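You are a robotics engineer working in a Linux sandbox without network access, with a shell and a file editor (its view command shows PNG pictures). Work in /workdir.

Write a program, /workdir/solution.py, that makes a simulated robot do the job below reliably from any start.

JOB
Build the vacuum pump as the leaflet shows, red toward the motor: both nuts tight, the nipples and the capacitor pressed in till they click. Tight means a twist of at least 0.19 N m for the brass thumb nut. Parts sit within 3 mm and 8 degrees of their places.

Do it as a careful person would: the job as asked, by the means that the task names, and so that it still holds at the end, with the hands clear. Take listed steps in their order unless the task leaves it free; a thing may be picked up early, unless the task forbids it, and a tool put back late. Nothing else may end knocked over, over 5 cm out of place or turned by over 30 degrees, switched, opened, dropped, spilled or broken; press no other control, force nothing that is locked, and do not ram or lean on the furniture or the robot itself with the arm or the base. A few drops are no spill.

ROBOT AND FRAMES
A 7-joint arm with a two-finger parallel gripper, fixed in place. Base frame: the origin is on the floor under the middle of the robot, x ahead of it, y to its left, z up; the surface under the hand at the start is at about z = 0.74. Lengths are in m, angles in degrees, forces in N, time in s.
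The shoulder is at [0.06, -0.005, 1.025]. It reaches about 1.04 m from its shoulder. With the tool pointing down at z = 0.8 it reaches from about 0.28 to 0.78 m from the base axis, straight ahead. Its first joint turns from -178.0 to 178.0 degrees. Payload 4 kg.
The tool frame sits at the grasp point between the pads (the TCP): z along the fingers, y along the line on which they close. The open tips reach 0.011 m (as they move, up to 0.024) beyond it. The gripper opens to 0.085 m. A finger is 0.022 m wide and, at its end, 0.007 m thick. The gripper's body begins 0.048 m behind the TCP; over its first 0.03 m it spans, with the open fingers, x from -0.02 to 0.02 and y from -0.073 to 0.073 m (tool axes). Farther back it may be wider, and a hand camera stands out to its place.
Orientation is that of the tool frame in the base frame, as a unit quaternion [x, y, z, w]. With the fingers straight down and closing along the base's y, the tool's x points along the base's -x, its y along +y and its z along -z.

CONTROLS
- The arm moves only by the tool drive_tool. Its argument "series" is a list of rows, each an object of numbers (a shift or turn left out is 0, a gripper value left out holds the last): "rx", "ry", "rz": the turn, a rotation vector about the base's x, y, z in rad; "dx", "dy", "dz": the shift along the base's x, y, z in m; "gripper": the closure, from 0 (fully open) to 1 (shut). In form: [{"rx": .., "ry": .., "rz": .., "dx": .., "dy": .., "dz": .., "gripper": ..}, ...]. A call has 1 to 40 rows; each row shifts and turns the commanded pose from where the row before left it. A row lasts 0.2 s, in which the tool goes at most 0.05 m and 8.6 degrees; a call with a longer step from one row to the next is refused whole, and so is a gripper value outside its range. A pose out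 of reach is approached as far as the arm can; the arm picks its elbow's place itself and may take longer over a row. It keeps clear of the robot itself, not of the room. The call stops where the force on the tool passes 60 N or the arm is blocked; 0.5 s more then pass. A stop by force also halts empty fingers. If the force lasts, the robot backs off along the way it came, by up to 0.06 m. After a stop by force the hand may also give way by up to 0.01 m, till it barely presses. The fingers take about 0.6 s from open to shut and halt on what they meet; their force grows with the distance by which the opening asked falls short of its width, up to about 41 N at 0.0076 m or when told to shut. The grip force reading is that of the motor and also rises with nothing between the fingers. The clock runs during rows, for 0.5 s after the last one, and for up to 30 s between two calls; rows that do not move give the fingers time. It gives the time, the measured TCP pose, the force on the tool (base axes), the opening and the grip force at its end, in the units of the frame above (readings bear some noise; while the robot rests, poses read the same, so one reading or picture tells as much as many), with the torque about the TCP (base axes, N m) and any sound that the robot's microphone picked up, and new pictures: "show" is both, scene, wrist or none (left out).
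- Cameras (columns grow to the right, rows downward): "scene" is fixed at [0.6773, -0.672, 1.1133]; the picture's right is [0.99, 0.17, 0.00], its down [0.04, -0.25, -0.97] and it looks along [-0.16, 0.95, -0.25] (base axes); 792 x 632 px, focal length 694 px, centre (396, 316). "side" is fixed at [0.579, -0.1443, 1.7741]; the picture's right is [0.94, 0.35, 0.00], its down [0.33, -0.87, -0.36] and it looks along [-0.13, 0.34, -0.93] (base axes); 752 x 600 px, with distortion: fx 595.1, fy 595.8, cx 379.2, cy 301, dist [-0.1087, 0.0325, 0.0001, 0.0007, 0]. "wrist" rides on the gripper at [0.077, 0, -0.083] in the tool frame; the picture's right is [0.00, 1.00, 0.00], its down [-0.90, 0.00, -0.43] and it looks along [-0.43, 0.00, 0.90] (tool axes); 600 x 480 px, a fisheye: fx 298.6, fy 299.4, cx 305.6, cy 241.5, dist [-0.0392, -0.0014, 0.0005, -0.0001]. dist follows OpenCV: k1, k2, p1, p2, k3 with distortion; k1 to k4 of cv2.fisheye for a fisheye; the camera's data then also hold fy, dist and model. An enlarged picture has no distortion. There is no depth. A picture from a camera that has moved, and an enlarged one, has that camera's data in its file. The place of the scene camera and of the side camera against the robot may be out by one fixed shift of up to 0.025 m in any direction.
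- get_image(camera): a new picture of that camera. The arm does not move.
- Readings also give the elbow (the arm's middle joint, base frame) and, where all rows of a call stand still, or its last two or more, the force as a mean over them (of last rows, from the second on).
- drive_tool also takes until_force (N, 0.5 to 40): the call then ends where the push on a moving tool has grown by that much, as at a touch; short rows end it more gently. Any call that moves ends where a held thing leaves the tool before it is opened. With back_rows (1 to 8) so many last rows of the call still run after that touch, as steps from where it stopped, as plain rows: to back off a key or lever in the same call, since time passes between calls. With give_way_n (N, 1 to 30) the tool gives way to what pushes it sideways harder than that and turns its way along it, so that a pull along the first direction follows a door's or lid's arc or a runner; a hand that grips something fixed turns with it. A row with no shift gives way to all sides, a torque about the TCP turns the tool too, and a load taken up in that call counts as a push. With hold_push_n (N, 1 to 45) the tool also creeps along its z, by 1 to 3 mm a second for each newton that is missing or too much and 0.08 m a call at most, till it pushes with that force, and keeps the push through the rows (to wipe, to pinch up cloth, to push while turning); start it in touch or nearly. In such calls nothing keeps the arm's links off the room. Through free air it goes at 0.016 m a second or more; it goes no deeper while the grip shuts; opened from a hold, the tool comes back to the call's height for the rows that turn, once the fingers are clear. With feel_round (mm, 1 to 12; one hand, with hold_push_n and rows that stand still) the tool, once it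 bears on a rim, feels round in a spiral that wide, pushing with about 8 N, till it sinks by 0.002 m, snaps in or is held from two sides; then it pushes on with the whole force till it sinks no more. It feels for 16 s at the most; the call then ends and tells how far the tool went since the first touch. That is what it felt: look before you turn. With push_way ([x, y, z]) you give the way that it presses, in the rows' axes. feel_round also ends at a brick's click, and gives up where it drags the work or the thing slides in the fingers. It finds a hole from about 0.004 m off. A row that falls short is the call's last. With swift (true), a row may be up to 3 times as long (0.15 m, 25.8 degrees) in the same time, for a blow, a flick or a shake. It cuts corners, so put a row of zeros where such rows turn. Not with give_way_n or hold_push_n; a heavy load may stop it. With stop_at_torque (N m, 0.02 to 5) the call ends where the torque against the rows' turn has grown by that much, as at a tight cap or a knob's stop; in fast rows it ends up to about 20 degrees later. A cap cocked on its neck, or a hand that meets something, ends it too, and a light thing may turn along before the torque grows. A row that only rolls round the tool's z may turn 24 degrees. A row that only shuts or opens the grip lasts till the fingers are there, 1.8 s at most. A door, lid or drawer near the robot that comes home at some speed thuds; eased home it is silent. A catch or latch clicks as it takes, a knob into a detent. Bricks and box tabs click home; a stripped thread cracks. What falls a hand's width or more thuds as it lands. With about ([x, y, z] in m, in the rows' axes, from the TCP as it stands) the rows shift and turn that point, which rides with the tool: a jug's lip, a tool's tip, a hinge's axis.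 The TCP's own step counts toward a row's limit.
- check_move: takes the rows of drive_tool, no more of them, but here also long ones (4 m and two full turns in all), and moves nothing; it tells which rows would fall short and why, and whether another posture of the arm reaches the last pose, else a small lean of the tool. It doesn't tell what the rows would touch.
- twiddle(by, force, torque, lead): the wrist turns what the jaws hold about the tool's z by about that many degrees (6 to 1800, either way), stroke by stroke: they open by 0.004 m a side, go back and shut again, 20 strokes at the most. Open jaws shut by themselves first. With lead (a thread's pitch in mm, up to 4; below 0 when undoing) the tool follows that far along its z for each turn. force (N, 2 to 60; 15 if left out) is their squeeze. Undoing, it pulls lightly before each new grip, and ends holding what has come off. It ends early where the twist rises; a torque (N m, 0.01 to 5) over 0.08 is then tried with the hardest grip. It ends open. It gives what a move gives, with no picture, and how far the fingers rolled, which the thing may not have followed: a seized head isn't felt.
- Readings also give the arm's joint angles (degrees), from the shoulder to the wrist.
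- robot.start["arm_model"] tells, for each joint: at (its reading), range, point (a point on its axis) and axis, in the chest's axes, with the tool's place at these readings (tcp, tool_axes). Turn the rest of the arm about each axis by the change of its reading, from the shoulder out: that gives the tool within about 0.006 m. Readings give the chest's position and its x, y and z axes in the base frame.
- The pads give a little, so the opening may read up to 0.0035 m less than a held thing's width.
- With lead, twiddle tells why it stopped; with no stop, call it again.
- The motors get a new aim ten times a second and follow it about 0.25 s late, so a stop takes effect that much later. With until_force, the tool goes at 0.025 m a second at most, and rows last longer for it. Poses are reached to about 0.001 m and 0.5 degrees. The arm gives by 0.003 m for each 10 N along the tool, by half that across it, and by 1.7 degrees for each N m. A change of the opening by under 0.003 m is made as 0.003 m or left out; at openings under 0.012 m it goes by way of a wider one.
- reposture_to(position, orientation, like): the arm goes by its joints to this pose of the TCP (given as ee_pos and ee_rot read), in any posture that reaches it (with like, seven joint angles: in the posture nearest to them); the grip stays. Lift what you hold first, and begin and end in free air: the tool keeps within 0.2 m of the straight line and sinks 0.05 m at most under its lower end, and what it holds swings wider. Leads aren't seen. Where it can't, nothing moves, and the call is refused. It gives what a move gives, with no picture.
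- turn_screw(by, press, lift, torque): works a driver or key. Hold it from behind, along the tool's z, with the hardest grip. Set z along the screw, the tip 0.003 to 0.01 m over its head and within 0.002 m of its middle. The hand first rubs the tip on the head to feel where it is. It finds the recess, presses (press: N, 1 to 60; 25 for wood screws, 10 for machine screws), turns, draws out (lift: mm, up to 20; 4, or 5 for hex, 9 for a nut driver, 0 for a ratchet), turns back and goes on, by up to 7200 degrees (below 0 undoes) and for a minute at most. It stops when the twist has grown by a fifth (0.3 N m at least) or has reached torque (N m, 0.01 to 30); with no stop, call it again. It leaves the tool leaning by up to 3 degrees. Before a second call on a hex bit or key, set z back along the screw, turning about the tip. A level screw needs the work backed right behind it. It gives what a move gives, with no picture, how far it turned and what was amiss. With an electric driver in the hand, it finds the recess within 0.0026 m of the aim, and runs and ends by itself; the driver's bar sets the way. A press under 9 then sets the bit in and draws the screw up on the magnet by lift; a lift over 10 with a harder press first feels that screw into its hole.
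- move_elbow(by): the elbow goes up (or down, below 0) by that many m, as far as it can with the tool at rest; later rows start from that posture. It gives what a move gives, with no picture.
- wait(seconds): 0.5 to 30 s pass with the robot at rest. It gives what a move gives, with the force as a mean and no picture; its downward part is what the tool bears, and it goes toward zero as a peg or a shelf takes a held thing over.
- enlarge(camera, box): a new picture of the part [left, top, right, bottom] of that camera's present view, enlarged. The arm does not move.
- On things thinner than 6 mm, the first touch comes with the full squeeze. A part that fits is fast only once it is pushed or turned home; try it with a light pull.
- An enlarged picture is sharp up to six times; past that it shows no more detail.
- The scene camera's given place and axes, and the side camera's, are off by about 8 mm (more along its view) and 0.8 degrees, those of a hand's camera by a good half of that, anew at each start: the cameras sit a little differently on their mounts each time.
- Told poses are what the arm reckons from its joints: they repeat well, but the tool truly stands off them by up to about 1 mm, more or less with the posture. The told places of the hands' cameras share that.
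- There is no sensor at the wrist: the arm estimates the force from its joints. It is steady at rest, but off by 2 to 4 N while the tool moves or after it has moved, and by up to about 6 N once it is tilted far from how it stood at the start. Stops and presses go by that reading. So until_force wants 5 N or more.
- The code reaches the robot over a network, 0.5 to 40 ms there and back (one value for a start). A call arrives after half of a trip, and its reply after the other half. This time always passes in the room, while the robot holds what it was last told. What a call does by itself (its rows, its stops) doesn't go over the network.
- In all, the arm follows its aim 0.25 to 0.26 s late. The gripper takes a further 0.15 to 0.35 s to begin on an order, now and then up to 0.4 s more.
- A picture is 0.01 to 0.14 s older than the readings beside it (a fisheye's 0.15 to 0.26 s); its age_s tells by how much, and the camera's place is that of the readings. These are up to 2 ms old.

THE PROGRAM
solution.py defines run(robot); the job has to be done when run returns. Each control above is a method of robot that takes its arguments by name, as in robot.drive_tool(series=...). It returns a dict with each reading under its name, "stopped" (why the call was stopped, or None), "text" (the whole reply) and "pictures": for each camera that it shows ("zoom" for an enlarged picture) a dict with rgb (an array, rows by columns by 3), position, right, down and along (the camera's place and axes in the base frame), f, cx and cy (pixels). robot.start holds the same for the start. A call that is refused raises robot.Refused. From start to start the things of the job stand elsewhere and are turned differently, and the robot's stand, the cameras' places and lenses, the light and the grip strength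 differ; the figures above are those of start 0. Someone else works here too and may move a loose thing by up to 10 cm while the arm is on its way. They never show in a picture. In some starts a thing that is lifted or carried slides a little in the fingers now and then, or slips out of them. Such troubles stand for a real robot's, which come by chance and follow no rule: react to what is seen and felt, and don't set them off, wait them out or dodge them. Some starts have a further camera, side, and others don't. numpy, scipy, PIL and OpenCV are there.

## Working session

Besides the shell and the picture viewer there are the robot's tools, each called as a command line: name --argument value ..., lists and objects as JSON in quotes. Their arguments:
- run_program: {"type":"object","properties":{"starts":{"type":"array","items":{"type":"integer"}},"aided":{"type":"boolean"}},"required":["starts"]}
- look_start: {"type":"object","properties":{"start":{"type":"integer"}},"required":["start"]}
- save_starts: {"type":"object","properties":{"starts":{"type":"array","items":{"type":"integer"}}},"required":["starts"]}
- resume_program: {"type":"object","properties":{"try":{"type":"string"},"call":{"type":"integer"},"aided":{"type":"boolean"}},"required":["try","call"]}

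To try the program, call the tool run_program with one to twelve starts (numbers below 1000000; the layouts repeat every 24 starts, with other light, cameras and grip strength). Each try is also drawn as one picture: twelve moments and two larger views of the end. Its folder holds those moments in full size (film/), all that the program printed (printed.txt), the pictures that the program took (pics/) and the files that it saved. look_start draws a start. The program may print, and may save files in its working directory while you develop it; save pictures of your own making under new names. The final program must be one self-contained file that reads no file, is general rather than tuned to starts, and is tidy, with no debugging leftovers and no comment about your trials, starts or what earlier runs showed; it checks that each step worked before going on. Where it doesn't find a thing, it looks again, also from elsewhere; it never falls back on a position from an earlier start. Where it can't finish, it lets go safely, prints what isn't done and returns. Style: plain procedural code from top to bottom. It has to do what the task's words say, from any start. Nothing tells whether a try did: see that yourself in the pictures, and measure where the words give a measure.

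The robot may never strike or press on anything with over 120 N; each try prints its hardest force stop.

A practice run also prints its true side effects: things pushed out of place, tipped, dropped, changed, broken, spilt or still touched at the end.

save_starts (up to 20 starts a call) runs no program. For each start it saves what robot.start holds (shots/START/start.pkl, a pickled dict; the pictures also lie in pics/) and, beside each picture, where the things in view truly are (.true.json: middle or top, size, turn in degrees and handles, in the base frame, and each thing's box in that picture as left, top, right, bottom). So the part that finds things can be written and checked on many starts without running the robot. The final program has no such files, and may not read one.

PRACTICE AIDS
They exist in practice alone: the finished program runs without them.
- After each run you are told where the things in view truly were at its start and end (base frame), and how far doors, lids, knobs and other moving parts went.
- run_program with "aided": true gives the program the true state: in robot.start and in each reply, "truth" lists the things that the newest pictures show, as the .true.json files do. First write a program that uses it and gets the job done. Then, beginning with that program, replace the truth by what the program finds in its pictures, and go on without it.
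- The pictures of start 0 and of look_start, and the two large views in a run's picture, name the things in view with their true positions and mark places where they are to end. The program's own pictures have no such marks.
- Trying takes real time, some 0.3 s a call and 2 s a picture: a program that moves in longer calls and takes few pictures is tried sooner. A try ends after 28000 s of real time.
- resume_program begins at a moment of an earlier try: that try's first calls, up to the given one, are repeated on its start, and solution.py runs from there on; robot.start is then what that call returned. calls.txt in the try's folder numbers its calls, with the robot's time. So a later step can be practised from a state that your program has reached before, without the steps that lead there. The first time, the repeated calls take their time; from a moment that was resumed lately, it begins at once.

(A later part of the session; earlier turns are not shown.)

View /workdir/runs/002_start0/z0.png

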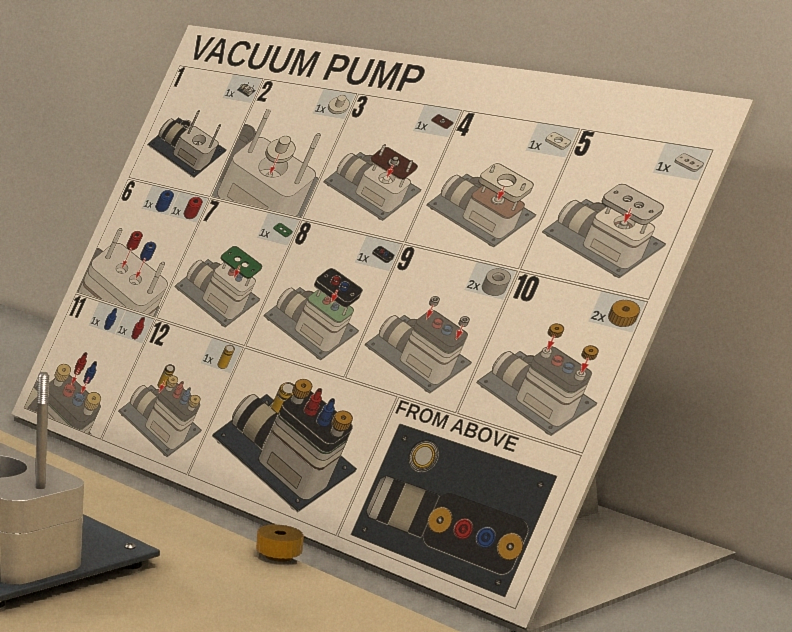

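View /workdir/runs/002_start0/z1.png

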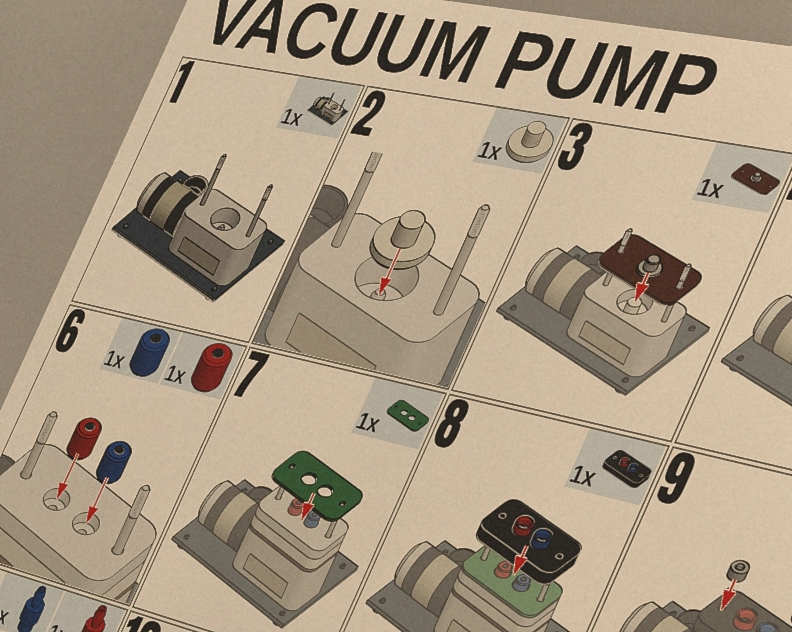

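View /workdir/runs/002_start0/z3.png

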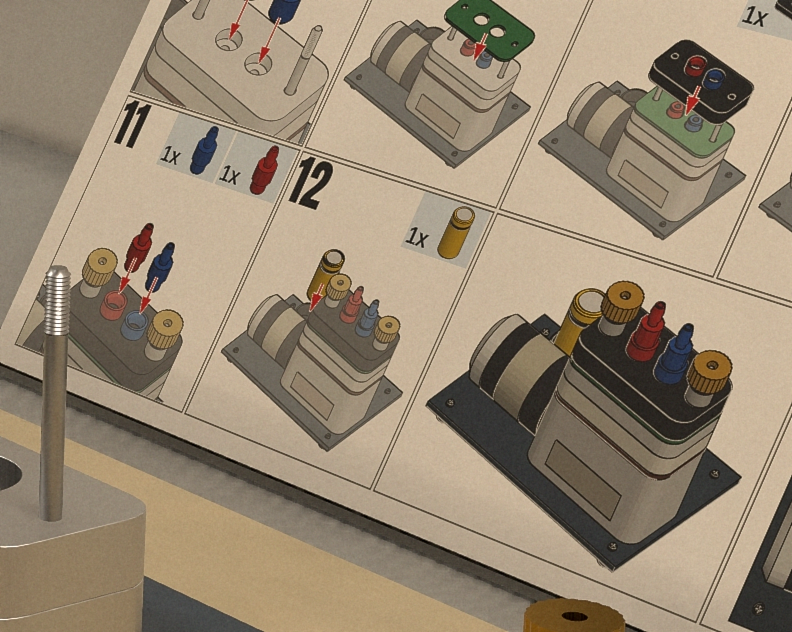

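View /workdir/runs/002_start0/z6.png

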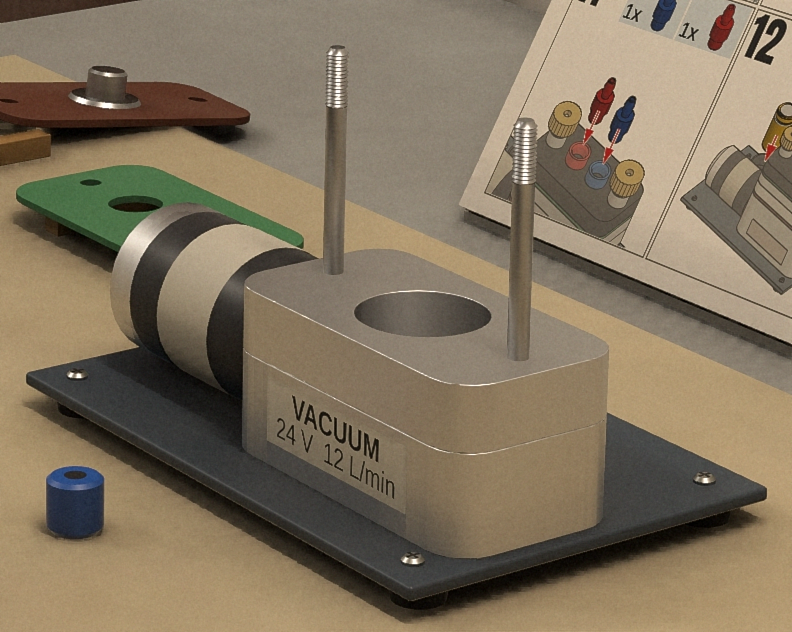

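View /workdir/runs/002_start0/z7.png

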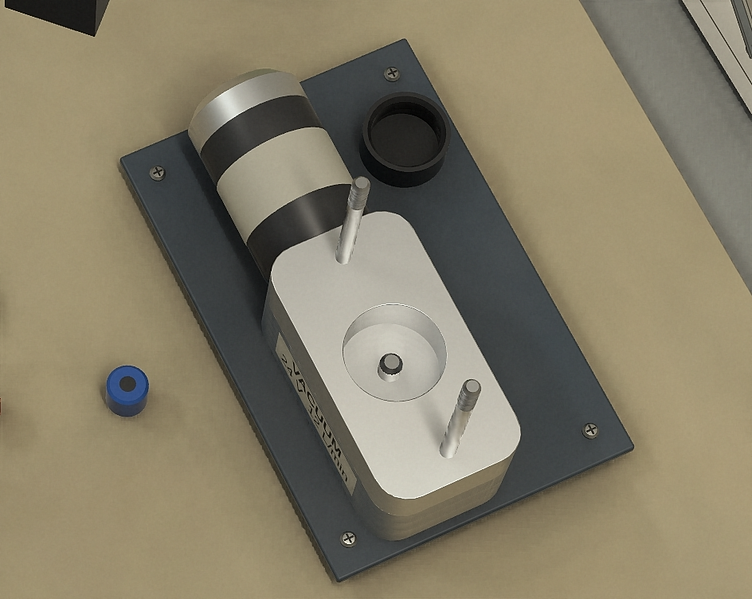

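```bash
cd /workdir && cat > /tmp/a.py <<'E'
import json,pickle,numpy as np,glob
from PIL import Image
for s in range(12):
    st=pickle.load(open(f'shots/{s}/start.pkl','rb'))
    print('---',s,st['ee_pos'],st['ee_rot'],st['joint angles'],st['chest position'],list(st['pictures']))
    seen={}
    for c in st['pictures']:
        p=st['pictures'][c]
        print('  ',c,p['rgb'].shape,{k:v for k,v in p.items() if k in('position','f','cx','cy','model','along')})
        for t in json.load(open(f'shots/{s}/pics/000_{c}.true.json'))['things']:
            seen[(t['name'],tuple(t['centre']))]=t
    for t in seen.values():
        print('     ',t['name'],t['centre'],t['size'],t['yaw'],t['tilt'],t['foot_top_z'],'r=%.2f'%np.hypot(t['centre'][0]-.06,t['centre'][1]))
for c in ['side','wrist','scene']:
  for h in range(2):
    W=Image.new('RGB',(3*660,2*528))
    for i in range(6):
        W.paste(Image.open(f'shots/{h*6+i}/pics/000_{c}.png').resize((660,528)),(i%3*660,i//3*528))
    W.save(f'/tmp/{c}{h}.png')
E
python3 /tmp/a.py
```

```text
--- 0 [0.4286, 0.167, 1.0706] [0.0, 1.0, 0.0, 0.0] [0.0, 15.7, -32.3, 86.1, 8.5, 80.6, 147.3] [-0.0, 0.0001, 1.0247] ['scene', 'wrist', 'side']
   scene (632, 792, 3) {'position': array([ 0.6773, -0.672 ,  1.1133]), 'along': array([-0.1635,  0.9532, -0.2542]), 'f': 694.4, 'cx': 396.0, 'cy': 316.0}
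   wrist (480, 600, 3) {'position': array([0.3522, 0.1679, 1.1536]), 'along': array([ 4.296e-01,  7.000e-04, -9.031e-01]), 'f': 298.6, 'cx': 305.6, 'cy': 241.5, 'model': 'fisheye'}
   side (600, 752, 3) {'position': array([ 0.579 , -0.1443,  1.7741]), 'along': array([-0.1258,  0.3365, -0.9332]), 'f': 595.1, 'cx': 379.2, 'cy': 301.0, 'model': 'radial'}
      piston [0.405, 0.227, 0.759] [0.034, 0.034, 0.018] -62.0 0 [0.75, 0.768] r=0.41
      diaphragm [0.409, 0.583, 0.759] [0.1, 0.054, 0.014] -138.0 8 [0.745, 0.773] r=0.68
      chamber plate [0.289, 0.462, 0.756] [0.1, 0.054, 0.012] -45.0 0 [0.75, 0.762] r=0.52
      valve plate [0.216, 0.416, 0.755] [0.1, 0.054, 0.01] 116.0 0 [0.75, 0.76] r=0.44
      red valve [0.432, 0.192, 0.757] [0.015, 0.015, 0.015] 124.0 0 [0.75, 0.765] r=0.42
      blue valve [0.479, 0.215, 0.757] [0.015, 0.015, 0.015] 78.0 0 [0.75, 0.765] r=0.47
      pump gasket [0.455, 0.444, 0.759] [0.1, 0.054, 0.002] -45.0 0 [0.758, 0.76] r=0.59
      pump head [0.692, 0.111, 0.76] [0.1, 0.054, 0.021] 9.0 0 [0.75, 0.771] r=0.64
      steel collar [0.898, 0.065, 0.754] [0.017, 0.017, 0.009] -12.0 0 [0.75, 0.759] r=0.84
      steel collar [0.641, -0.004, 0.754] [0.017, 0.017, 0.009] -72.0 0 [0.75, 0.759] r=0.58
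      brass thumb nut [0.719, 0.285, 0.757] [0.025, 0.024, 0.014] -157.0 0 [0.75, 0.764] r=0.72
      brass thumb nut [0.791, 0.015, 0.757] [0.025, 0.024, 0.014] 111.0 0 [0.75, 0.764] r=0.73
      red hose nipple [0.581, -0.003, 0.758] [0.016, 0.016, 0.033] 46.0 90 [0.75, 0.766] r=0.52
      blue hose nipple [0.706, 0.013, 0.758] [0.016, 0.016, 0.033] -42.0 90 [0.75, 0.766] r=0.65
      motor capacitor [0.743, -0.039, 0.762] [0.025, 0.025, 0.045] 70.0 90 [0.75, 0.775] r=0.68
      pump body [0.551, 0.278, 0.809] [0.178, 0.118, 0.118] -45.0 0 [0.75, 0.868] r=0.56
--- 1 [0.4476, 0.1071, 1.0794] [0.0, 1.0, 0.0, 0.002] [141.7, -38.4, 85.0, 87.8, 38.5, 94.7, 125.8] [-0.0001, -0.0, 1.0248] ['scene', 'wrist', 'side']
   scene (632, 792, 3) {'position': array([ 0.5192, -0.5809,  1.2899]), 'along': array([-0.0869,  0.8534, -0.514 ]), 'f': 790.5, 'cx': 396.0, 'cy': 316.0}
   wrist (480, 600, 3) {'position': array([0.3712, 0.1079, 1.1621]), 'along': array([ 4.325e-01,  8.000e-04, -9.017e-01]), 'f': 298.6, 'cx': 305.6, 'cy': 241.5, 'model': 'fisheye'}
   side (600, 752, 3) {'position': array([0.491 , 0.4954, 1.787 ]), 'along': array([-0.1301, -0.2785, -0.9516]), 'f': 648.7, 'cx': 379.2, 'cy': 301.0, 'model': 'radial'}
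      piston [0.331, 0.208, 0.759] [0.034, 0.034, 0.018] 121.0 0 [0.75, 0.768] r=0.34
      diaphragm [0.324, 0.434, 0.763] [0.1, 0.054, 0.014] 139.0 13 [0.75, 0.775] r=0.51
      chamber plate [0.095, 0.516, 0.756] [0.1, 0.054, 0.012] -82.0 0 [0.75, 0.762] r=0.52
      valve plate [0.421, 0.153, 0.755] [0.1, 0.054, 0.01] 41.0 0 [0.75, 0.76] r=0.39
      red valve [0.404, 0.235, 0.757] [0.015, 0.015, 0.015] -122.0 0 [0.75, 0.765] r=0.42
      blue valve [0.314, 0.324, 0.757] [0.015, 0.015, 0.015] -88.0 0 [0.75, 0.765] r=0.41
      pump gasket [0.349, 0.48, 0.759] [0.1, 0.054, 0.002] -45.0 0 [0.758, 0.76] r=0.56
      pump head [0.629, 0.207, 0.76] [0.1, 0.054, 0.021] -45.0 0 [0.75, 0.771] r=0.61
      steel collar [0.641, -0.08, 0.744] [0.017, 0.017, 0.009] -82.0 0 [0.74, 0.749] r=0.59
      steel collar [0.61, 0.144, 0.754] [0.017, 0.017, 0.009] 0.0 0 [0.75, 0.759] r=0.57
      brass thumb nut [0.437, 0.074, 0.757] [0.025, 0.024, 0.014] 71.0 0 [0.75, 0.764] r=0.38
      brass thumb nut [0.545, 0.104, 0.757] [0.025, 0.024, 0.014] 75.0 0 [0.75, 0.764] r=0.50
      red hose nipple [0.716, 0.101, 0.758] [0.016, 0.016, 0.033] -123.0 90 [0.748, 0.767] r=0.66
      blue hose nipple [0.487, -0.002, 0.758] [0.016, 0.016, 0.033] -50.0 90 [0.748, 0.767] r=0.43
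      motor capacitor [0.763, 0.131, 0.763] [0.025, 0.025, 0.045] -160.0 90 [0.746, 0.779] r=0.72
      pump body [0.445, 0.313, 0.809] [0.178, 0.118, 0.118] -45.0 0 [0.75, 0.868] r=0.50
--- 2 [0.4355, 0.1482, 1.0841] [-0.001, 1.0, -0.001, 0.001] [-21.4, 23.4, -64.2, 83.6, 21.1, 86.0, 137.8] [-0.0, 0.0, 1.0247] ['scene', 'wrist', 'side']
   scene (632, 792, 3) {'position': array([ 0.6521, -0.5472,  1.2717]), 'along': array([-0.1826,  0.8825, -0.4335]), 'f': 685.9, 'cx': 396.0, 'cy': 316.0}
   wrist (480, 600, 3) {'position': array([0.3593, 0.1492, 1.1671]), 'along': array([ 0.4327, -0.0017, -0.9015]), 'f': 298.6, 'cx': 305.6, 'cy': 241.5, 'model': 'fisheye'}
   side (600, 752, 3) {'position': array([0.2568, 0.0141, 1.7716]), 'along': array([ 0.2122,  0.2449, -0.9461]), 'f': 671.0, 'cx': 379.2, 'cy': 301.0, 'model': 'radial'}
      piston [0.423, 0.414, 0.759] [0.034, 0.034, 0.018] 131.0 0 [0.75, 0.768] r=0.55
      diaphragm [0.221, 0.491, 0.757] [0.1, 0.054, 0.014] 178.0 0 [0.75, 0.764] r=0.52
      chamber plate [0.449, 0.662, 0.753] [0.1, 0.054, 0.012] -112.0 8 [0.739, 0.767] r=0.77
      valve plate [0.26, 0.363, 0.755] [0.1, 0.054, 0.01] -50.0 0 [0.75, 0.76] r=0.41
      red valve [0.421, 0.31, 0.757] [0.015, 0.015, 0.015] -123.0 0 [0.75, 0.765] r=0.48
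      blue valve [0.499, 0.26, 0.757] [0.015, 0.015, 0.015] 80.0 0 [0.75, 0.765] r=0.51
      pump gasket [0.455, 0.515, 0.759] [0.1, 0.054, 0.002] -45.0 0 [0.758, 0.76] r=0.65
      pump head [0.757, 0.178, 0.76] [0.1, 0.054, 0.021] 140.0 0 [0.75, 0.771] r=0.72
      steel collar [0.85, 0.106, 0.754] [0.017, 0.017, 0.009] 53.0 0 [0.75, 0.759] r=0.80
      steel collar [0.728, 0.083, 0.754] [0.017, 0.017, 0.009] -174.0 0 [0.75, 0.759] r=0.67
      brass thumb nut [0.567, 0.037, 0.749] [0.025, 0.024, 0.014] 75.0 24 [0.736, 0.762] r=0.51
      brass thumb nut [0.875, 0.167, 0.757] [0.025, 0.024, 0.014] -85.0 0 [0.75, 0.764] r=0.83
      red hose nipple [0.687, 0.17, 0.758] [0.016, 0.016, 0.033] 61.0 90 [0.748, 0.767] r=0.65
      blue hose nipple [0.661, 0.08, 0.758] [0.016, 0.016, 0.033] 57.0 90 [0.749, 0.767] r=0.61
      motor capacitor [0.787, 0.069, 0.763] [0.025, 0.025, 0.045] 133.0 90 [0.748, 0.777] r=0.73
      pump body [0.551, 0.349, 0.809] [0.178, 0.118, 0.118] -45.0 0 [0.75, 0.868] r=0.60
--- 3 [0.4455, -0.113, 1.1079] [0.0, 1.0, 0.0, 0.0] [-2.0, 12.0, 18.8, 81.9, -3.9, 86.7, -159.4] [-0.0, -0.0003, 1.0247] ['scene', 'wrist', 'side']
   scene (632, 792, 3) {'position': array([ 0.9349, -0.5333,  1.21  ]), 'along': array([-0.5387,  0.7376, -0.4071]), 'f': 720.8, 'cx': 396.0, 'cy': 316.0}
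   wrist (480, 600, 3) {'position': array([ 0.3694, -0.1122,  1.1908]), 'along': array([ 0.4282,  0.0016, -0.9037]), 'f': 298.6, 'cx': 305.6, 'cy': 241.5, 'model': 'fisheye'}
   side (600, 752, 3) {'position': array([0.284 , 0.0252, 1.841 ]), 'along': array([ 0.12  ,  0.1267, -0.9847]), 'f': 652.7, 'cx': 379.2, 'cy': 301.0, 'model': 'radial'}
      piston [0.378, 0.299, 0.759] [0.034, 0.034, 0.018] 56.0 0 [0.75, 0.768] r=0.44
      diaphragm [0.386, 0.494, 0.763] [0.1, 0.054, 0.014] -159.0 6 [0.75, 0.776] r=0.59
      chamber plate [0.32, 0.6, 0.756] [0.1, 0.054, 0.012] 79.0 0 [0.75, 0.762] r=0.65
      valve plate [0.272, 0.427, 0.755] [0.1, 0.054, 0.01] 126.0 0 [0.75, 0.76] r=0.48
      red valve [0.416, 0.14, 0.757] [0.015, 0.015, 0.015] 179.0 0 [0.75, 0.765] r=0.38
      blue valve [0.397, 0.215, 0.757] [0.015, 0.015, 0.015] 40.0 0 [0.75, 0.765] r=0.40
      pump gasket [0.42, 0.409, 0.759] [0.1, 0.054, 0.002] -45.0 0 [0.758, 0.76] r=0.54
      pump head [0.583, 0.01, 0.76] [0.1, 0.054, 0.021] 10.0 0 [0.75, 0.771] r=0.52
      steel collar [0.45, 0.001, 0.744] [0.017, 0.017, 0.009] -143.0 0 [0.74, 0.749] r=0.39
      steel collar [0.59, -0.091, 0.754] [0.017, 0.017, 0.009] 4.0 0 [0.75, 0.759] r=0.54
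      brass thumb nut [0.511, 0.09, 0.757] [0.025, 0.024, 0.014] -3.0 0 [0.75, 0.764] r=0.46
      brass thumb nut [0.651, -0.129, 0.757] [0.025, 0.024, 0.014] -62.0 0 [0.75, 0.764] r=0.60
      red hose nipple [0.664, -0.072, 0.758] [0.016, 0.016, 0.033] 133.0 90 [0.748, 0.767] r=0.61
      blue hose nipple [0.715, -0.058, 0.758] [0.016, 0.016, 0.033] 122.0 90 [0.748, 0.768] r=0.66
      motor capacitor [0.835, 0.058, 0.763] [0.025, 0.025, 0.045] -179.0 90 [0.747, 0.778] r=0.78
--- 4 [0.3543, 0.2929, 1.034] [0.0, 1.0, 0.0, 0.0] [42.2, 15.7, -3.3, 90.3, 0.9, 74.0, 134.4] [0.0001, 0.0, 1.0248] ['scene', 'wrist', 'side']
   scene (632, 792, 3) {'position': array([ 0.7528, -0.5225,  1.0932]), 'along': array([-0.3618,  0.8903, -0.2764]), 'f': 793.5, 'cx': 396.0, 'cy': 316.0}
   wrist (480, 600, 3) {'position': array([0.2783, 0.2936, 1.1168]), 'along': array([ 4.303e-01,  7.000e-04, -9.028e-01]), 'f': 298.6, 'cx': 305.6, 'cy': 241.5, 'model': 'fisheye'}
   side (600, 752, 3) {'position': array([ 0.4439, -0.2119,  2.0614]), 'along': array([ 0.0069,  0.306 , -0.952 ]), 'f': 723.1, 'cx': 379.2, 'cy': 301.0, 'model': 'radial'}
      piston [0.467, 0.23, 0.759] [0.034, 0.034, 0.018] 139.0 0 [0.75, 0.768] r=0.47
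      diaphragm [0.221, 0.546, 0.757] [0.1, 0.054, 0.014] 132.0 0 [0.75, 0.764] r=0.57
      chamber plate [0.296, 0.395, 0.756] [0.1, 0.054, 0.012] -41.0 0 [0.75, 0.762] r=0.46
      valve plate [0.167, 0.461, 0.755] [0.1, 0.054, 0.01] 140.0 0 [0.75, 0.76] r=0.47
      red valve [0.359, 0.252, 0.757] [0.015, 0.015, 0.015] 123.0 0 [0.75, 0.765] r=0.39
      blue valve [0.395, 0.353, 0.757] [0.015, 0.015, 0.015] 20.0 0 [0.75, 0.765] r=0.49
      pump gasket [0.42, 0.479, 0.759] [0.1, 0.054, 0.002] -45.0 0 [0.758, 0.76] r=0.60
      pump head [0.715, 0.183, 0.76] [0.1, 0.054, 0.021] 138.0 0 [0.75, 0.771] r=0.68
      steel collar [0.484, 0.102, 0.754] [0.017, 0.017, 0.009] -3.0 0 [0.75, 0.759] r=0.44
      steel collar [0.668, -0.008, 0.754] [0.017, 0.017, 0.009] 140.0 0 [0.75, 0.759] r=0.61
      brass thumb nut [0.641, 0.362, 0.757] [0.025, 0.024, 0.014] -178.0 0 [0.75, 0.764] r=0.68
      brass thumb nut [0.6, 0.023, 0.757] [0.025, 0.024, 0.014] -175.0 0 [0.75, 0.764] r=0.54
      red hose nipple [0.752, 0.081, 0.758] [0.016, 0.016, 0.033] -40.0 90 [0.75, 0.766] r=0.70
      blue hose nipple [0.636, -0.041, 0.758] [0.016, 0.016, 0.033] 121.0 90 [0.75, 0.766] r=0.58
      motor capacitor [0.627, 0.077, 0.762] [0.025, 0.025, 0.045] 62.0 90 [0.75, 0.775] r=0.57
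      pump body [0.515, 0.313, 0.809] [0.178, 0.118, 0.118] -45.0 0 [0.75, 0.868] r=0.55
--- 5 [0.3851, 0.2514, 1.1184] [0.0, 1.0, 0.0, 0.0] [32.9, 13.5, -6.2, 77.8, 1.4, 88.8, 141.0] [0.0002, -0.0001, 1.0247] ['scene', 'wrist', 'side']
   scene (632, 792, 3) {'position': array([ 0.7532, -0.5879,  1.1262]), 'along': array([-0.2561,  0.9161, -0.3087]), 'f': 710.7, 'cx': 396.0, 'cy': 316.0}
   wrist (480, 600, 3) {'position': array([0.3088, 0.2523, 1.2011]), 'along': array([ 4.313e-01,  7.000e-04, -9.022e-01]), 'f': 298.6, 'cx': 305.6, 'cy': 241.5, 'model': 'fisheye'}
   side (600, 752, 3) {'position': array([0.5219, 0.2856, 1.8213]), 'along': array([-0.0296, -0.0455, -0.9985]), 'f': 630.0, 'cx': 379.2, 'cy': 301.0, 'model': 'radial'}
      piston [0.516, 0.18, 0.759] [0.034, 0.034, 0.018] 125.0 0 [0.75, 0.768] r=0.49
      diaphragm [0.442, 0.506, 0.767] [0.1, 0.054, 0.014] 121.0 3 [0.758, 0.777] r=0.63
      chamber plate [0.247, 0.513, 0.756] [0.1, 0.054, 0.012] -101.0 0 [0.75, 0.762] r=0.55
      valve plate [0.27, 0.365, 0.755] [0.1, 0.054, 0.01] 41.0 0 [0.75, 0.76] r=0.42
      red valve [0.413, 0.339, 0.757] [0.015, 0.015, 0.015] -69.0 0 [0.75, 0.765] r=0.49
      blue valve [0.488, 0.221, 0.757] [0.015, 0.015, 0.015] -30.0 0 [0.75, 0.765] r=0.48
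      pump gasket [0.491, 0.48, 0.759] [0.1, 0.054, 0.002] -45.0 0 [0.758, 0.76] r=0.65
      pump head [0.77, 0.207, 0.76] [0.1, 0.054, 0.021] -45.0 0 [0.75, 0.771] r=0.74
      steel collar [0.889, 0.221, 0.744] [0.017, 0.017, 0.009] -96.0 0 [0.74, 0.749] r=0.86
      steel collar [0.75, 0.122, 0.754] [0.017, 0.017, 0.009] -31.0 0 [0.75, 0.759] r=0.70
      brass thumb nut [0.38, 0.29, 0.757] [0.025, 0.024, 0.014] -112.0 0 [0.75, 0.764] r=0.43
      brass thumb nut [0.723, 0.08, 0.757] [0.025, 0.024, 0.014] 60.0 0 [0.75, 0.764] r=0.67
      red hose nipple [0.723, -0.064, 0.758] [0.016, 0.016, 0.033] 99.0 90 [0.748, 0.767] r=0.67
      blue hose nipple [0.849, 0.061, 0.758] [0.016, 0.016, 0.033] 75.0 90 [0.748, 0.767] r=0.79
      motor capacitor [0.878, 0.141, 0.763] [0.025, 0.025, 0.045] 138.0 90 [0.748, 0.777] r=0.83
      pump body [0.586, 0.313, 0.809] [0.178, 0.118, 0.118] -45.0 0 [0.75, 0.868] r=0.61
--- 6 [0.2748, 0.3687, 1.0638] [0.0, 1.0, 0.0, 0.0] [58.0, 16.3, -2.2, 83.9, 0.6, 79.9, 119.8] [-0.0002, -0.0002, 1.0247] ['scene', 'wrist', 'side']
   scene (632, 792, 3) {'position': array([-0.5096,  0.4923,  1.1727]), 'along': array([ 0.9327, -0.112 , -0.343 ]), 'f': 839.5, 'cx': 396.0, 'cy': 316.0}
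   wrist (480, 600, 3) {'position': array([0.1987, 0.3698, 1.1469]), 'along': array([ 4.311e-01, -2.000e-04, -9.023e-01]), 'f': 298.6, 'cx': 305.6, 'cy': 241.5, 'model': 'fisheye'}
   side (600, 752, 3) {'position': array([0.348 , 0.0521, 1.7485]), 'along': array([ 0.1091,  0.3155, -0.9426]), 'f': 638.4, 'cx': 379.2, 'cy': 301.0, 'model': 'radial'}
      piston [0.304, 0.38, 0.759] [0.034, 0.034, 0.018] -75.0 0 [0.75, 0.768] r=0.45
      diaphragm [0.232, 0.533, 0.757] [0.1, 0.054, 0.014] 105.0 0 [0.75, 0.764] r=0.56
      chamber plate [0.122, 0.672, 0.756] [0.1, 0.054, 0.012] 110.0 0 [0.75, 0.762] r=0.67
      valve plate [0.366, 0.284, 0.755] [0.1, 0.054, 0.01] 96.0 0 [0.75, 0.76] r=0.42
      red valve [0.38, 0.399, 0.757] [0.015, 0.015, 0.015] -42.0 0 [0.75, 0.765] r=0.51
      blue valve [0.337, 0.431, 0.757] [0.015, 0.015, 0.015] 19.0 0 [0.75, 0.765] r=0.51
      pump gasket [0.349, 0.621, 0.759] [0.1, 0.054, 0.002] -45.0 0 [0.758, 0.76] r=0.68
      pump head [0.629, 0.349, 0.76] [0.1, 0.054, 0.021] -45.0 0 [0.75, 0.771] r=0.67
      steel collar [0.528, 0.264, 0.754] [0.017, 0.017, 0.009] -125.0 0 [0.75, 0.759] r=0.54
      steel collar [0.701, 0.238, 0.754] [0.017, 0.017, 0.009] -109.0 0 [0.75, 0.759] r=0.68
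      brass thumb nut [0.509, 0.352, 0.757] [0.025, 0.024, 0.014] -72.0 0 [0.75, 0.764] r=0.57
      brass thumb nut [0.567, 0.078, 0.757] [0.025, 0.024, 0.014] 99.0 0 [0.75, 0.764] r=0.51
      red hose nipple [0.613, 0.123, 0.758] [0.016, 0.016, 0.033] 143.0 90 [0.75, 0.766] r=0.57
      blue hose nipple [0.69, 0.283, 0.758] [0.016, 0.016, 0.033] -131.0 90 [0.75, 0.766] r=0.69
      motor capacitor [0.626, 0.276, 0.762] [0.025, 0.025, 0.045] 55.0 90 [0.75, 0.775] r=0.63
      pump body [0.445, 0.455, 0.809] [0.178, 0.118, 0.118] -45.0 0 [0.75, 0.868] r=0.60
--- 7 [0.3982, 0.1721, 1.0804] [0.0, 1.0, 0.0, 0.0] [-7.4, 13.6, -43.6, 88.6, 9.5, 81.6, 143.2] [0.0002, 0.0001, 1.0248] ['scene', 'wrist', 'side']
   scene (632, 792, 3) {'position': array([ 0.3514, -0.6877,  1.1052]), 'along': array([ 0.1103,  0.9706, -0.214 ]), 'f': 810.7, 'cx': 396.0, 'cy': 316.0}
   wrist (480, 600, 3) {'position': array([0.322 , 0.1732, 1.1633]), 'along': array([ 4.313e-01, -9.000e-04, -9.022e-01]), 'f': 298.6, 'cx': 305.6, 'cy': 241.5, 'model': 'fisheye'}
   side (600, 752, 3) {'position': array([0.5275, 0.4803, 1.826 ]), 'along': array([-0.1445, -0.2378, -0.9605]), 'f': 675.2, 'cx': 379.2, 'cy': 301.0, 'model': 'radial'}
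      piston [0.278, 0.351, 0.759] [0.034, 0.034, 0.018] 30.0 0 [0.75, 0.768] r=0.41
      diaphragm [0.195, 0.596, 0.761] [0.1, 0.054, 0.014] 0.0 9 [0.746, 0.776] r=0.61
      chamber plate [0.248, 0.215, 0.754] [0.1, 0.054, 0.012] -40.0 15 [0.74, 0.768] r=0.29
      valve plate [0.096, 0.424, 0.755] [0.1, 0.054, 0.01] 52.0 0 [0.75, 0.76] r=0.43
      red valve [0.344, 0.256, 0.757] [0.015, 0.015, 0.015] -63.0 0 [0.75, 0.765] r=0.38
      blue valve [0.245, 0.317, 0.757] [0.015, 0.015, 0.015] 137.0 0 [0.75, 0.765] r=0.37
      pump gasket [0.349, 0.479, 0.759] [0.1, 0.054, 0.002] -45.0 0 [0.758, 0.76] r=0.56
      pump head [0.755, 0.148, 0.76] [0.1, 0.054, 0.021] 76.0 0 [0.75, 0.771] r=0.71
      steel collar [0.303, 0.147, 0.744] [0.017, 0.017, 0.009] -69.0 180 [0.74, 0.749] r=0.28
      steel collar [0.619, 0.132, 0.754] [0.017, 0.017, 0.009] 47.0 0 [0.75, 0.759] r=0.57
      brass thumb nut [0.443, 0.155, 0.757] [0.025, 0.024, 0.014] 121.0 0 [0.75, 0.764] r=0.41
      brass thumb nut [0.537, 0.098, 0.757] [0.025, 0.024, 0.014] 120.0 0 [0.75, 0.764] r=0.49
      red hose nipple [0.681, 0.06, 0.758] [0.016, 0.016, 0.033] 61.0 90 [0.75, 0.766] r=0.62
      blue hose nipple [0.547, 0.025, 0.758] [0.016, 0.016, 0.033] 114.0 90 [0.75, 0.766] r=0.49
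      motor capacitor [0.619, 0.011, 0.762] [0.025, 0.025, 0.045] 28.0 90 [0.75, 0.775] r=0.56
      pump body [0.445, 0.313, 0.809] [0.178, 0.118, 0.118] -45.0 0 [0.75, 0.868] r=0.50
--- 8 [0.4522, 0.0842, 1.0534] [0.0, 1.0, 0.0, 0.0] [-31.9, 24.6, -65.0, 88.8, 22.5, 81.0, 145.4] [0.0001, 0.0, 1.0249] ['scene', 'wrist', 'side']
   scene (632, 792, 3) {'position': array([0.1661, 1.0067, 1.0839]), 'along': array([ 0.35  , -0.8984, -0.2651]), 'f': 789.2, 'cx': 396.0, 'cy': 316.0}
   wrist (480, 600, 3) {'position': array([0.3758, 0.0851, 1.136 ]), 'along': array([ 0.4296,  0.    , -0.903 ]), 'f': 298.6, 'cx': 305.6, 'cy': 241.5, 'model': 'fisheye'}
   side (600, 752, 3) {'position': array([0.6111, 0.0473, 1.7924]), 'along': array([-0.1932,  0.1138, -0.9745]), 'f': 522.2, 'cx': 379.2, 'cy': 301.0, 'model': 'radial'}
      piston [0.557, 0.321, 0.759] [0.034, 0.034, 0.018] 115.0 0 [0.75, 0.768] r=0.59
      diaphragm [0.724, 0.438, 0.756] [0.1, 0.054, 0.014] -12.0 10 [0.74, 0.772] r=0.80
      chamber plate [0.47, 0.545, 0.756] [0.1, 0.054, 0.012] -19.0 0 [0.75, 0.762] r=0.68
      valve plate [0.395, 0.417, 0.755] [0.1, 0.054, 0.01] 87.0 0 [0.75, 0.76] r=0.53
      red valve [0.455, 0.3, 0.757] [0.015, 0.015, 0.015] 138.0 0 [0.75, 0.765] r=0.50
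      blue valve [0.462, 0.126, 0.757] [0.015, 0.015, 0.015] -75.0 0 [0.75, 0.765] r=0.42
      pump gasket [0.636, 0.342, 0.759] [0.1, 0.054, 0.002] -90.0 0 [0.758, 0.76] r=0.67
      pump head [0.653, -0.057, 0.76] [0.1, 0.054, 0.021] 88.0 0 [0.75, 0.771] r=0.60
      steel collar [0.726, 0.155, 0.748] [0.017, 0.017, 0.009] -89.0 90 [0.737, 0.759] r=0.68
      steel collar [0.483, -0.111, 0.754] [0.017, 0.017, 0.009] 14.0 0 [0.75, 0.759] r=0.44
      brass thumb nut [0.424, -0.029, 0.757] [0.025, 0.024, 0.014] 85.0 0 [0.75, 0.764] r=0.37
      brass thumb nut [0.538, -0.154, 0.757] [0.025, 0.024, 0.014] 5.0 0 [0.75, 0.764] r=0.50
      red hose nipple [0.683, -0.155, 0.758] [0.016, 0.016, 0.033] -164.0 90 [0.75, 0.766] r=0.64
      blue hose nipple [0.416, -0.148, 0.758] [0.016, 0.016, 0.033] 45.0 90 [0.75, 0.766] r=0.39
      motor capacitor [0.476, -0.18, 0.762] [0.025, 0.025, 0.045] 18.0 90 [0.75, 0.775] r=0.45
      pump body [0.586, 0.157, 0.809] [0.178, 0.118, 0.118] -90.0 0 [0.75, 0.868] r=0.55
--- 9 [0.4398, 0.1342, 1.0533] [0.0, 1.0, 0.0, 0.0] [-23.2, 24.0, -62.6, 88.5, 21.4, 80.6, 139.2] [-0.0, -0.0001, 1.0248] ['scene', 'wrist', 'side']
   scene (632, 792, 3) {'position': array([ 0.9395, -0.4642,  1.2644]), 'along': array([-0.483 ,  0.7294, -0.4845]), 'f': 737.0, 'cx': 396.0, 'cy': 316.0}
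   wrist (480, 600, 3) {'position': array([0.3634, 0.1352, 1.1361]), 'along': array([ 4.316e-01, -2.000e-04, -9.020e-01]), 'f': 298.6, 'cx': 305.6, 'cy': 241.5, 'model': 'fisheye'}
   side (600, 752, 3) {'position': array([0.2143, 0.1012, 2.0908]), 'along': array([ 0.207 ,  0.0632, -0.9763]), 'f': 720.6, 'cx': 379.2, 'cy': 301.0, 'model': 'radial'}
      piston [0.438, 0.377, 0.759] [0.034, 0.034, 0.018] -45.0 0 [0.75, 0.768] r=0.53
      diaphragm [0.428, 0.527, 0.766] [0.1, 0.054, 0.014] 173.0 3 [0.757, 0.776] r=0.64
      chamber plate [0.452, 0.19, 0.756] [0.1, 0.054, 0.012] -120.0 0 [0.75, 0.762] r=0.44
      valve plate [0.267, 0.395, 0.755] [0.1, 0.054, 0.01] 39.0 0 [0.75, 0.76] r=0.45
      red valve [0.495, 0.279, 0.757] [0.015, 0.015, 0.015] -34.0 0 [0.75, 0.765] r=0.52
      blue valve [0.439, 0.295, 0.757] [0.015, 0.015, 0.015] 28.0 0 [0.75, 0.765] r=0.48
      pump gasket [0.491, 0.479, 0.759] [0.1, 0.054, 0.002] -45.0 0 [0.758, 0.76] r=0.64
      pump head [0.718, -0.062, 0.76] [0.1, 0.054, 0.021] -151.0 0 [0.75, 0.771] r=0.66
      steel collar [0.609, 0.158, 0.754] [0.017, 0.017, 0.009] -156.0 0 [0.75, 0.759] r=0.57
      steel collar [0.606, 0.026, 0.754] [0.017, 0.017, 0.009] -29.0 0 [0.75, 0.759] r=0.55
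      brass thumb nut [0.36, 0.295, 0.757] [0.025, 0.024, 0.014] -10.0 0 [0.75, 0.764] r=0.42
      brass thumb nut [0.703, 0.038, 0.757] [0.025, 0.024, 0.014] -33.0 0 [0.75, 0.764] r=0.64
      red hose nipple [0.807, 0.004, 0.758] [0.016, 0.016, 0.033] 98.0 90 [0.75, 0.766] r=0.75
      blue hose nipple [0.781, 0.111, 0.758] [0.016, 0.016, 0.033] 85.0 90 [0.75, 0.766] r=0.73
      motor capacitor [0.851, 0.076, 0.762] [0.025, 0.025, 0.045] 16.0 90 [0.75, 0.775] r=0.79
      pump body [0.586, 0.313, 0.809] [0.178, 0.118, 0.118] -45.0 0 [0.75, 0.868] r=0.61
--- 10 [0.4156, 0.3088, 1.0723] [0.001, 1.0, 0.002, 0.0] [39.4, 22.1, -2.0, 73.9, 0.6, 83.9, 138.6] [-0.0002, 0.0001, 1.0249] ['scene', 'wrist', 'side']
   scene (632, 792, 3) {'position': array([-0.2597,  0.5025,  1.2998]), 'along': array([ 0.7784, -0.3666, -0.5096]), 'f': 831.9, 'cx': 396.0, 'cy': 316.0}
   wrist (480, 600, 3) {'position': array([0.3396, 0.3097, 1.1551]), 'along': array([ 4.315e-01,  5.000e-04, -9.021e-01]), 'f': 298.6, 'cx': 305.6, 'cy': 241.5, 'model': 'fisheye'}
   side (600, 752, 3) {'position': array([ 0.3819, -0.0501,  1.82  ]), 'along': array([ 0.1334,  0.1917, -0.9724]), 'f': 642.1, 'cx': 379.2, 'cy': 301.0, 'model': 'radial'}
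      piston [0.44, 0.273, 0.759] [0.034, 0.034, 0.018] -136.0 0 [0.75, 0.768] r=0.47
      diaphragm [0.387, 0.413, 0.757] [0.1, 0.054, 0.014] -140.0 0 [0.75, 0.764] r=0.53
      chamber plate [0.294, 0.447, 0.756] [0.1, 0.054, 0.012] 41.0 0 [0.75, 0.762] r=0.50
      valve plate [0.422, 0.124, 0.755] [0.1, 0.054, 0.01] -31.0 0 [0.75, 0.76] r=0.38
      red valve [0.469, 0.247, 0.757] [0.015, 0.015, 0.015] -123.0 0 [0.75, 0.765] r=0.48
      blue valve [0.475, 0.163, 0.757] [0.015, 0.015, 0.015] 67.0 0 [0.75, 0.765] r=0.45
      pump gasket [0.491, 0.409, 0.759] [0.1, 0.054, 0.002] -45.0 0 [0.758, 0.76] r=0.59
      pump head [0.77, 0.136, 0.76] [0.1, 0.054, 0.021] -45.0 0 [0.75, 0.771] r=0.72
      steel collar [0.484, 0.077, 0.754] [0.017, 0.017, 0.009] 41.0 0 [0.75, 0.759] r=0.43
      steel collar [0.701, -0.056, 0.754] [0.017, 0.017, 0.009] 6.0 0 [0.75, 0.759] r=0.64
      brass thumb nut [0.655, 0.078, 0.757] [0.025, 0.024, 0.014] 24.0 0 [0.75, 0.764] r=0.60
      brass thumb nut [0.917, 0.063, 0.757] [0.025, 0.024, 0.014] 61.0 0 [0.75, 0.764] r=0.86
      red hose nipple [0.743, 0.08, 0.758] [0.016, 0.016, 0.033] -17.0 90 [0.75, 0.766] r=0.69
      blue hose nipple [0.873, 0.005, 0.758] [0.016, 0.016, 0.033] 119.0 90 [0.75, 0.766] r=0.81
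      motor capacitor [0.757, -0.023, 0.762] [0.025, 0.025, 0.045] -46.0 90 [0.75, 0.775] r=0.70
      pump body [0.586, 0.243, 0.809] [0.178, 0.118, 0.118] -45.0 0 [0.75, 0.868] r=0.58
--- 11 [0.4217, 0.1832, 1.1174] [0.0, 1.0, 0.0, 0.0] [2.8, 15.2, -32.7, 78.2, 8.1, 88.9, 145.2] [0.0, -0.0, 1.0247] ['scene', 'wrist', 'side']
   scene (632, 792, 3) {'position': array([ 0.5363, -0.5392,  1.269 ]), 'along': array([-0.0642,  0.8908, -0.4497]), 'f': 802.1, 'cx': 396.0, 'cy': 316.0}
   wrist (480, 600, 3) {'position': array([0.3451, 0.1845, 1.2003]), 'along': array([ 0.4305, -0.0012, -0.9027]), 'f': 298.6, 'cx': 305.6, 'cy': 241.5, 'model': 'fisheye'}
   side (600, 752, 3) {'position': array([0.4746, 0.48  , 2.1571]), 'along': array([-0.0576, -0.1844, -0.9812]), 'f': 723.1, 'cx': 379.2, 'cy': 301.0, 'model': 'radial'}
      piston [0.327, 0.38, 0.759] [0.034, 0.034, 0.018] 36.0 0 [0.75, 0.768] r=0.46
      diaphragm [0.172, 0.305, 0.757] [0.1, 0.054, 0.014] -53.0 0 [0.75, 0.764] r=0.32
      chamber plate [0.088, 0.457, 0.756] [0.1, 0.054, 0.012] -164.0 0 [0.75, 0.762] r=0.46
      valve plate [0.324, 0.612, 0.755] [0.1, 0.054, 0.01] 35.0 0 [0.75, 0.76] r=0.67
      red valve [0.371, 0.241, 0.757] [0.015, 0.015, 0.015] -127.0 0 [0.75, 0.765] r=0.39
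      blue valve [0.264, 0.307, 0.757] [0.015, 0.015, 0.015] 52.0 0 [0.75, 0.765] r=0.37
      pump gasket [0.349, 0.479, 0.759] [0.1, 0.054, 0.002] -45.0 0 [0.758, 0.76] r=0.56
      pump head [0.746, 0.1, 0.76] [0.1, 0.054, 0.021] 29.0 0 [0.75, 0.771] r=0.69
      steel collar [0.385, 0.131, 0.754] [0.017, 0.017, 0.009] 95.0 0 [0.75, 0.759] r=0.35
      steel collar [0.673, 0.025, 0.754] [0.017, 0.017, 0.009] 126.0 0 [0.75, 0.759] r=0.61
      brass thumb nut [0.337, 0.198, 0.757] [0.025, 0.024, 0.014] 162.0 0 [0.75, 0.764] r=0.34
      brass thumb nut [0.596, 0.146, 0.757] [0.025, 0.024, 0.014] 44.0 0 [0.75, 0.764] r=0.56
      red hose nipple [0.523, 0.013, 0.758] [0.016, 0.016, 0.033] 132.0 90 [0.75, 0.766] r=0.46
      blue hose nipple [0.494, 0.031, 0.758] [0.016, 0.016, 0.033] 19.0 90 [0.75, 0.766] r=0.44
      motor capacitor [0.568, 0.004, 0.762] [0.025, 0.025, 0.045] 31.0 90 [0.75, 0.775] r=0.51
      pump body [0.445, 0.313, 0.809] [0.178, 0.118, 0.118] -45.0 0 [0.75, 0.868] r=0.50
```

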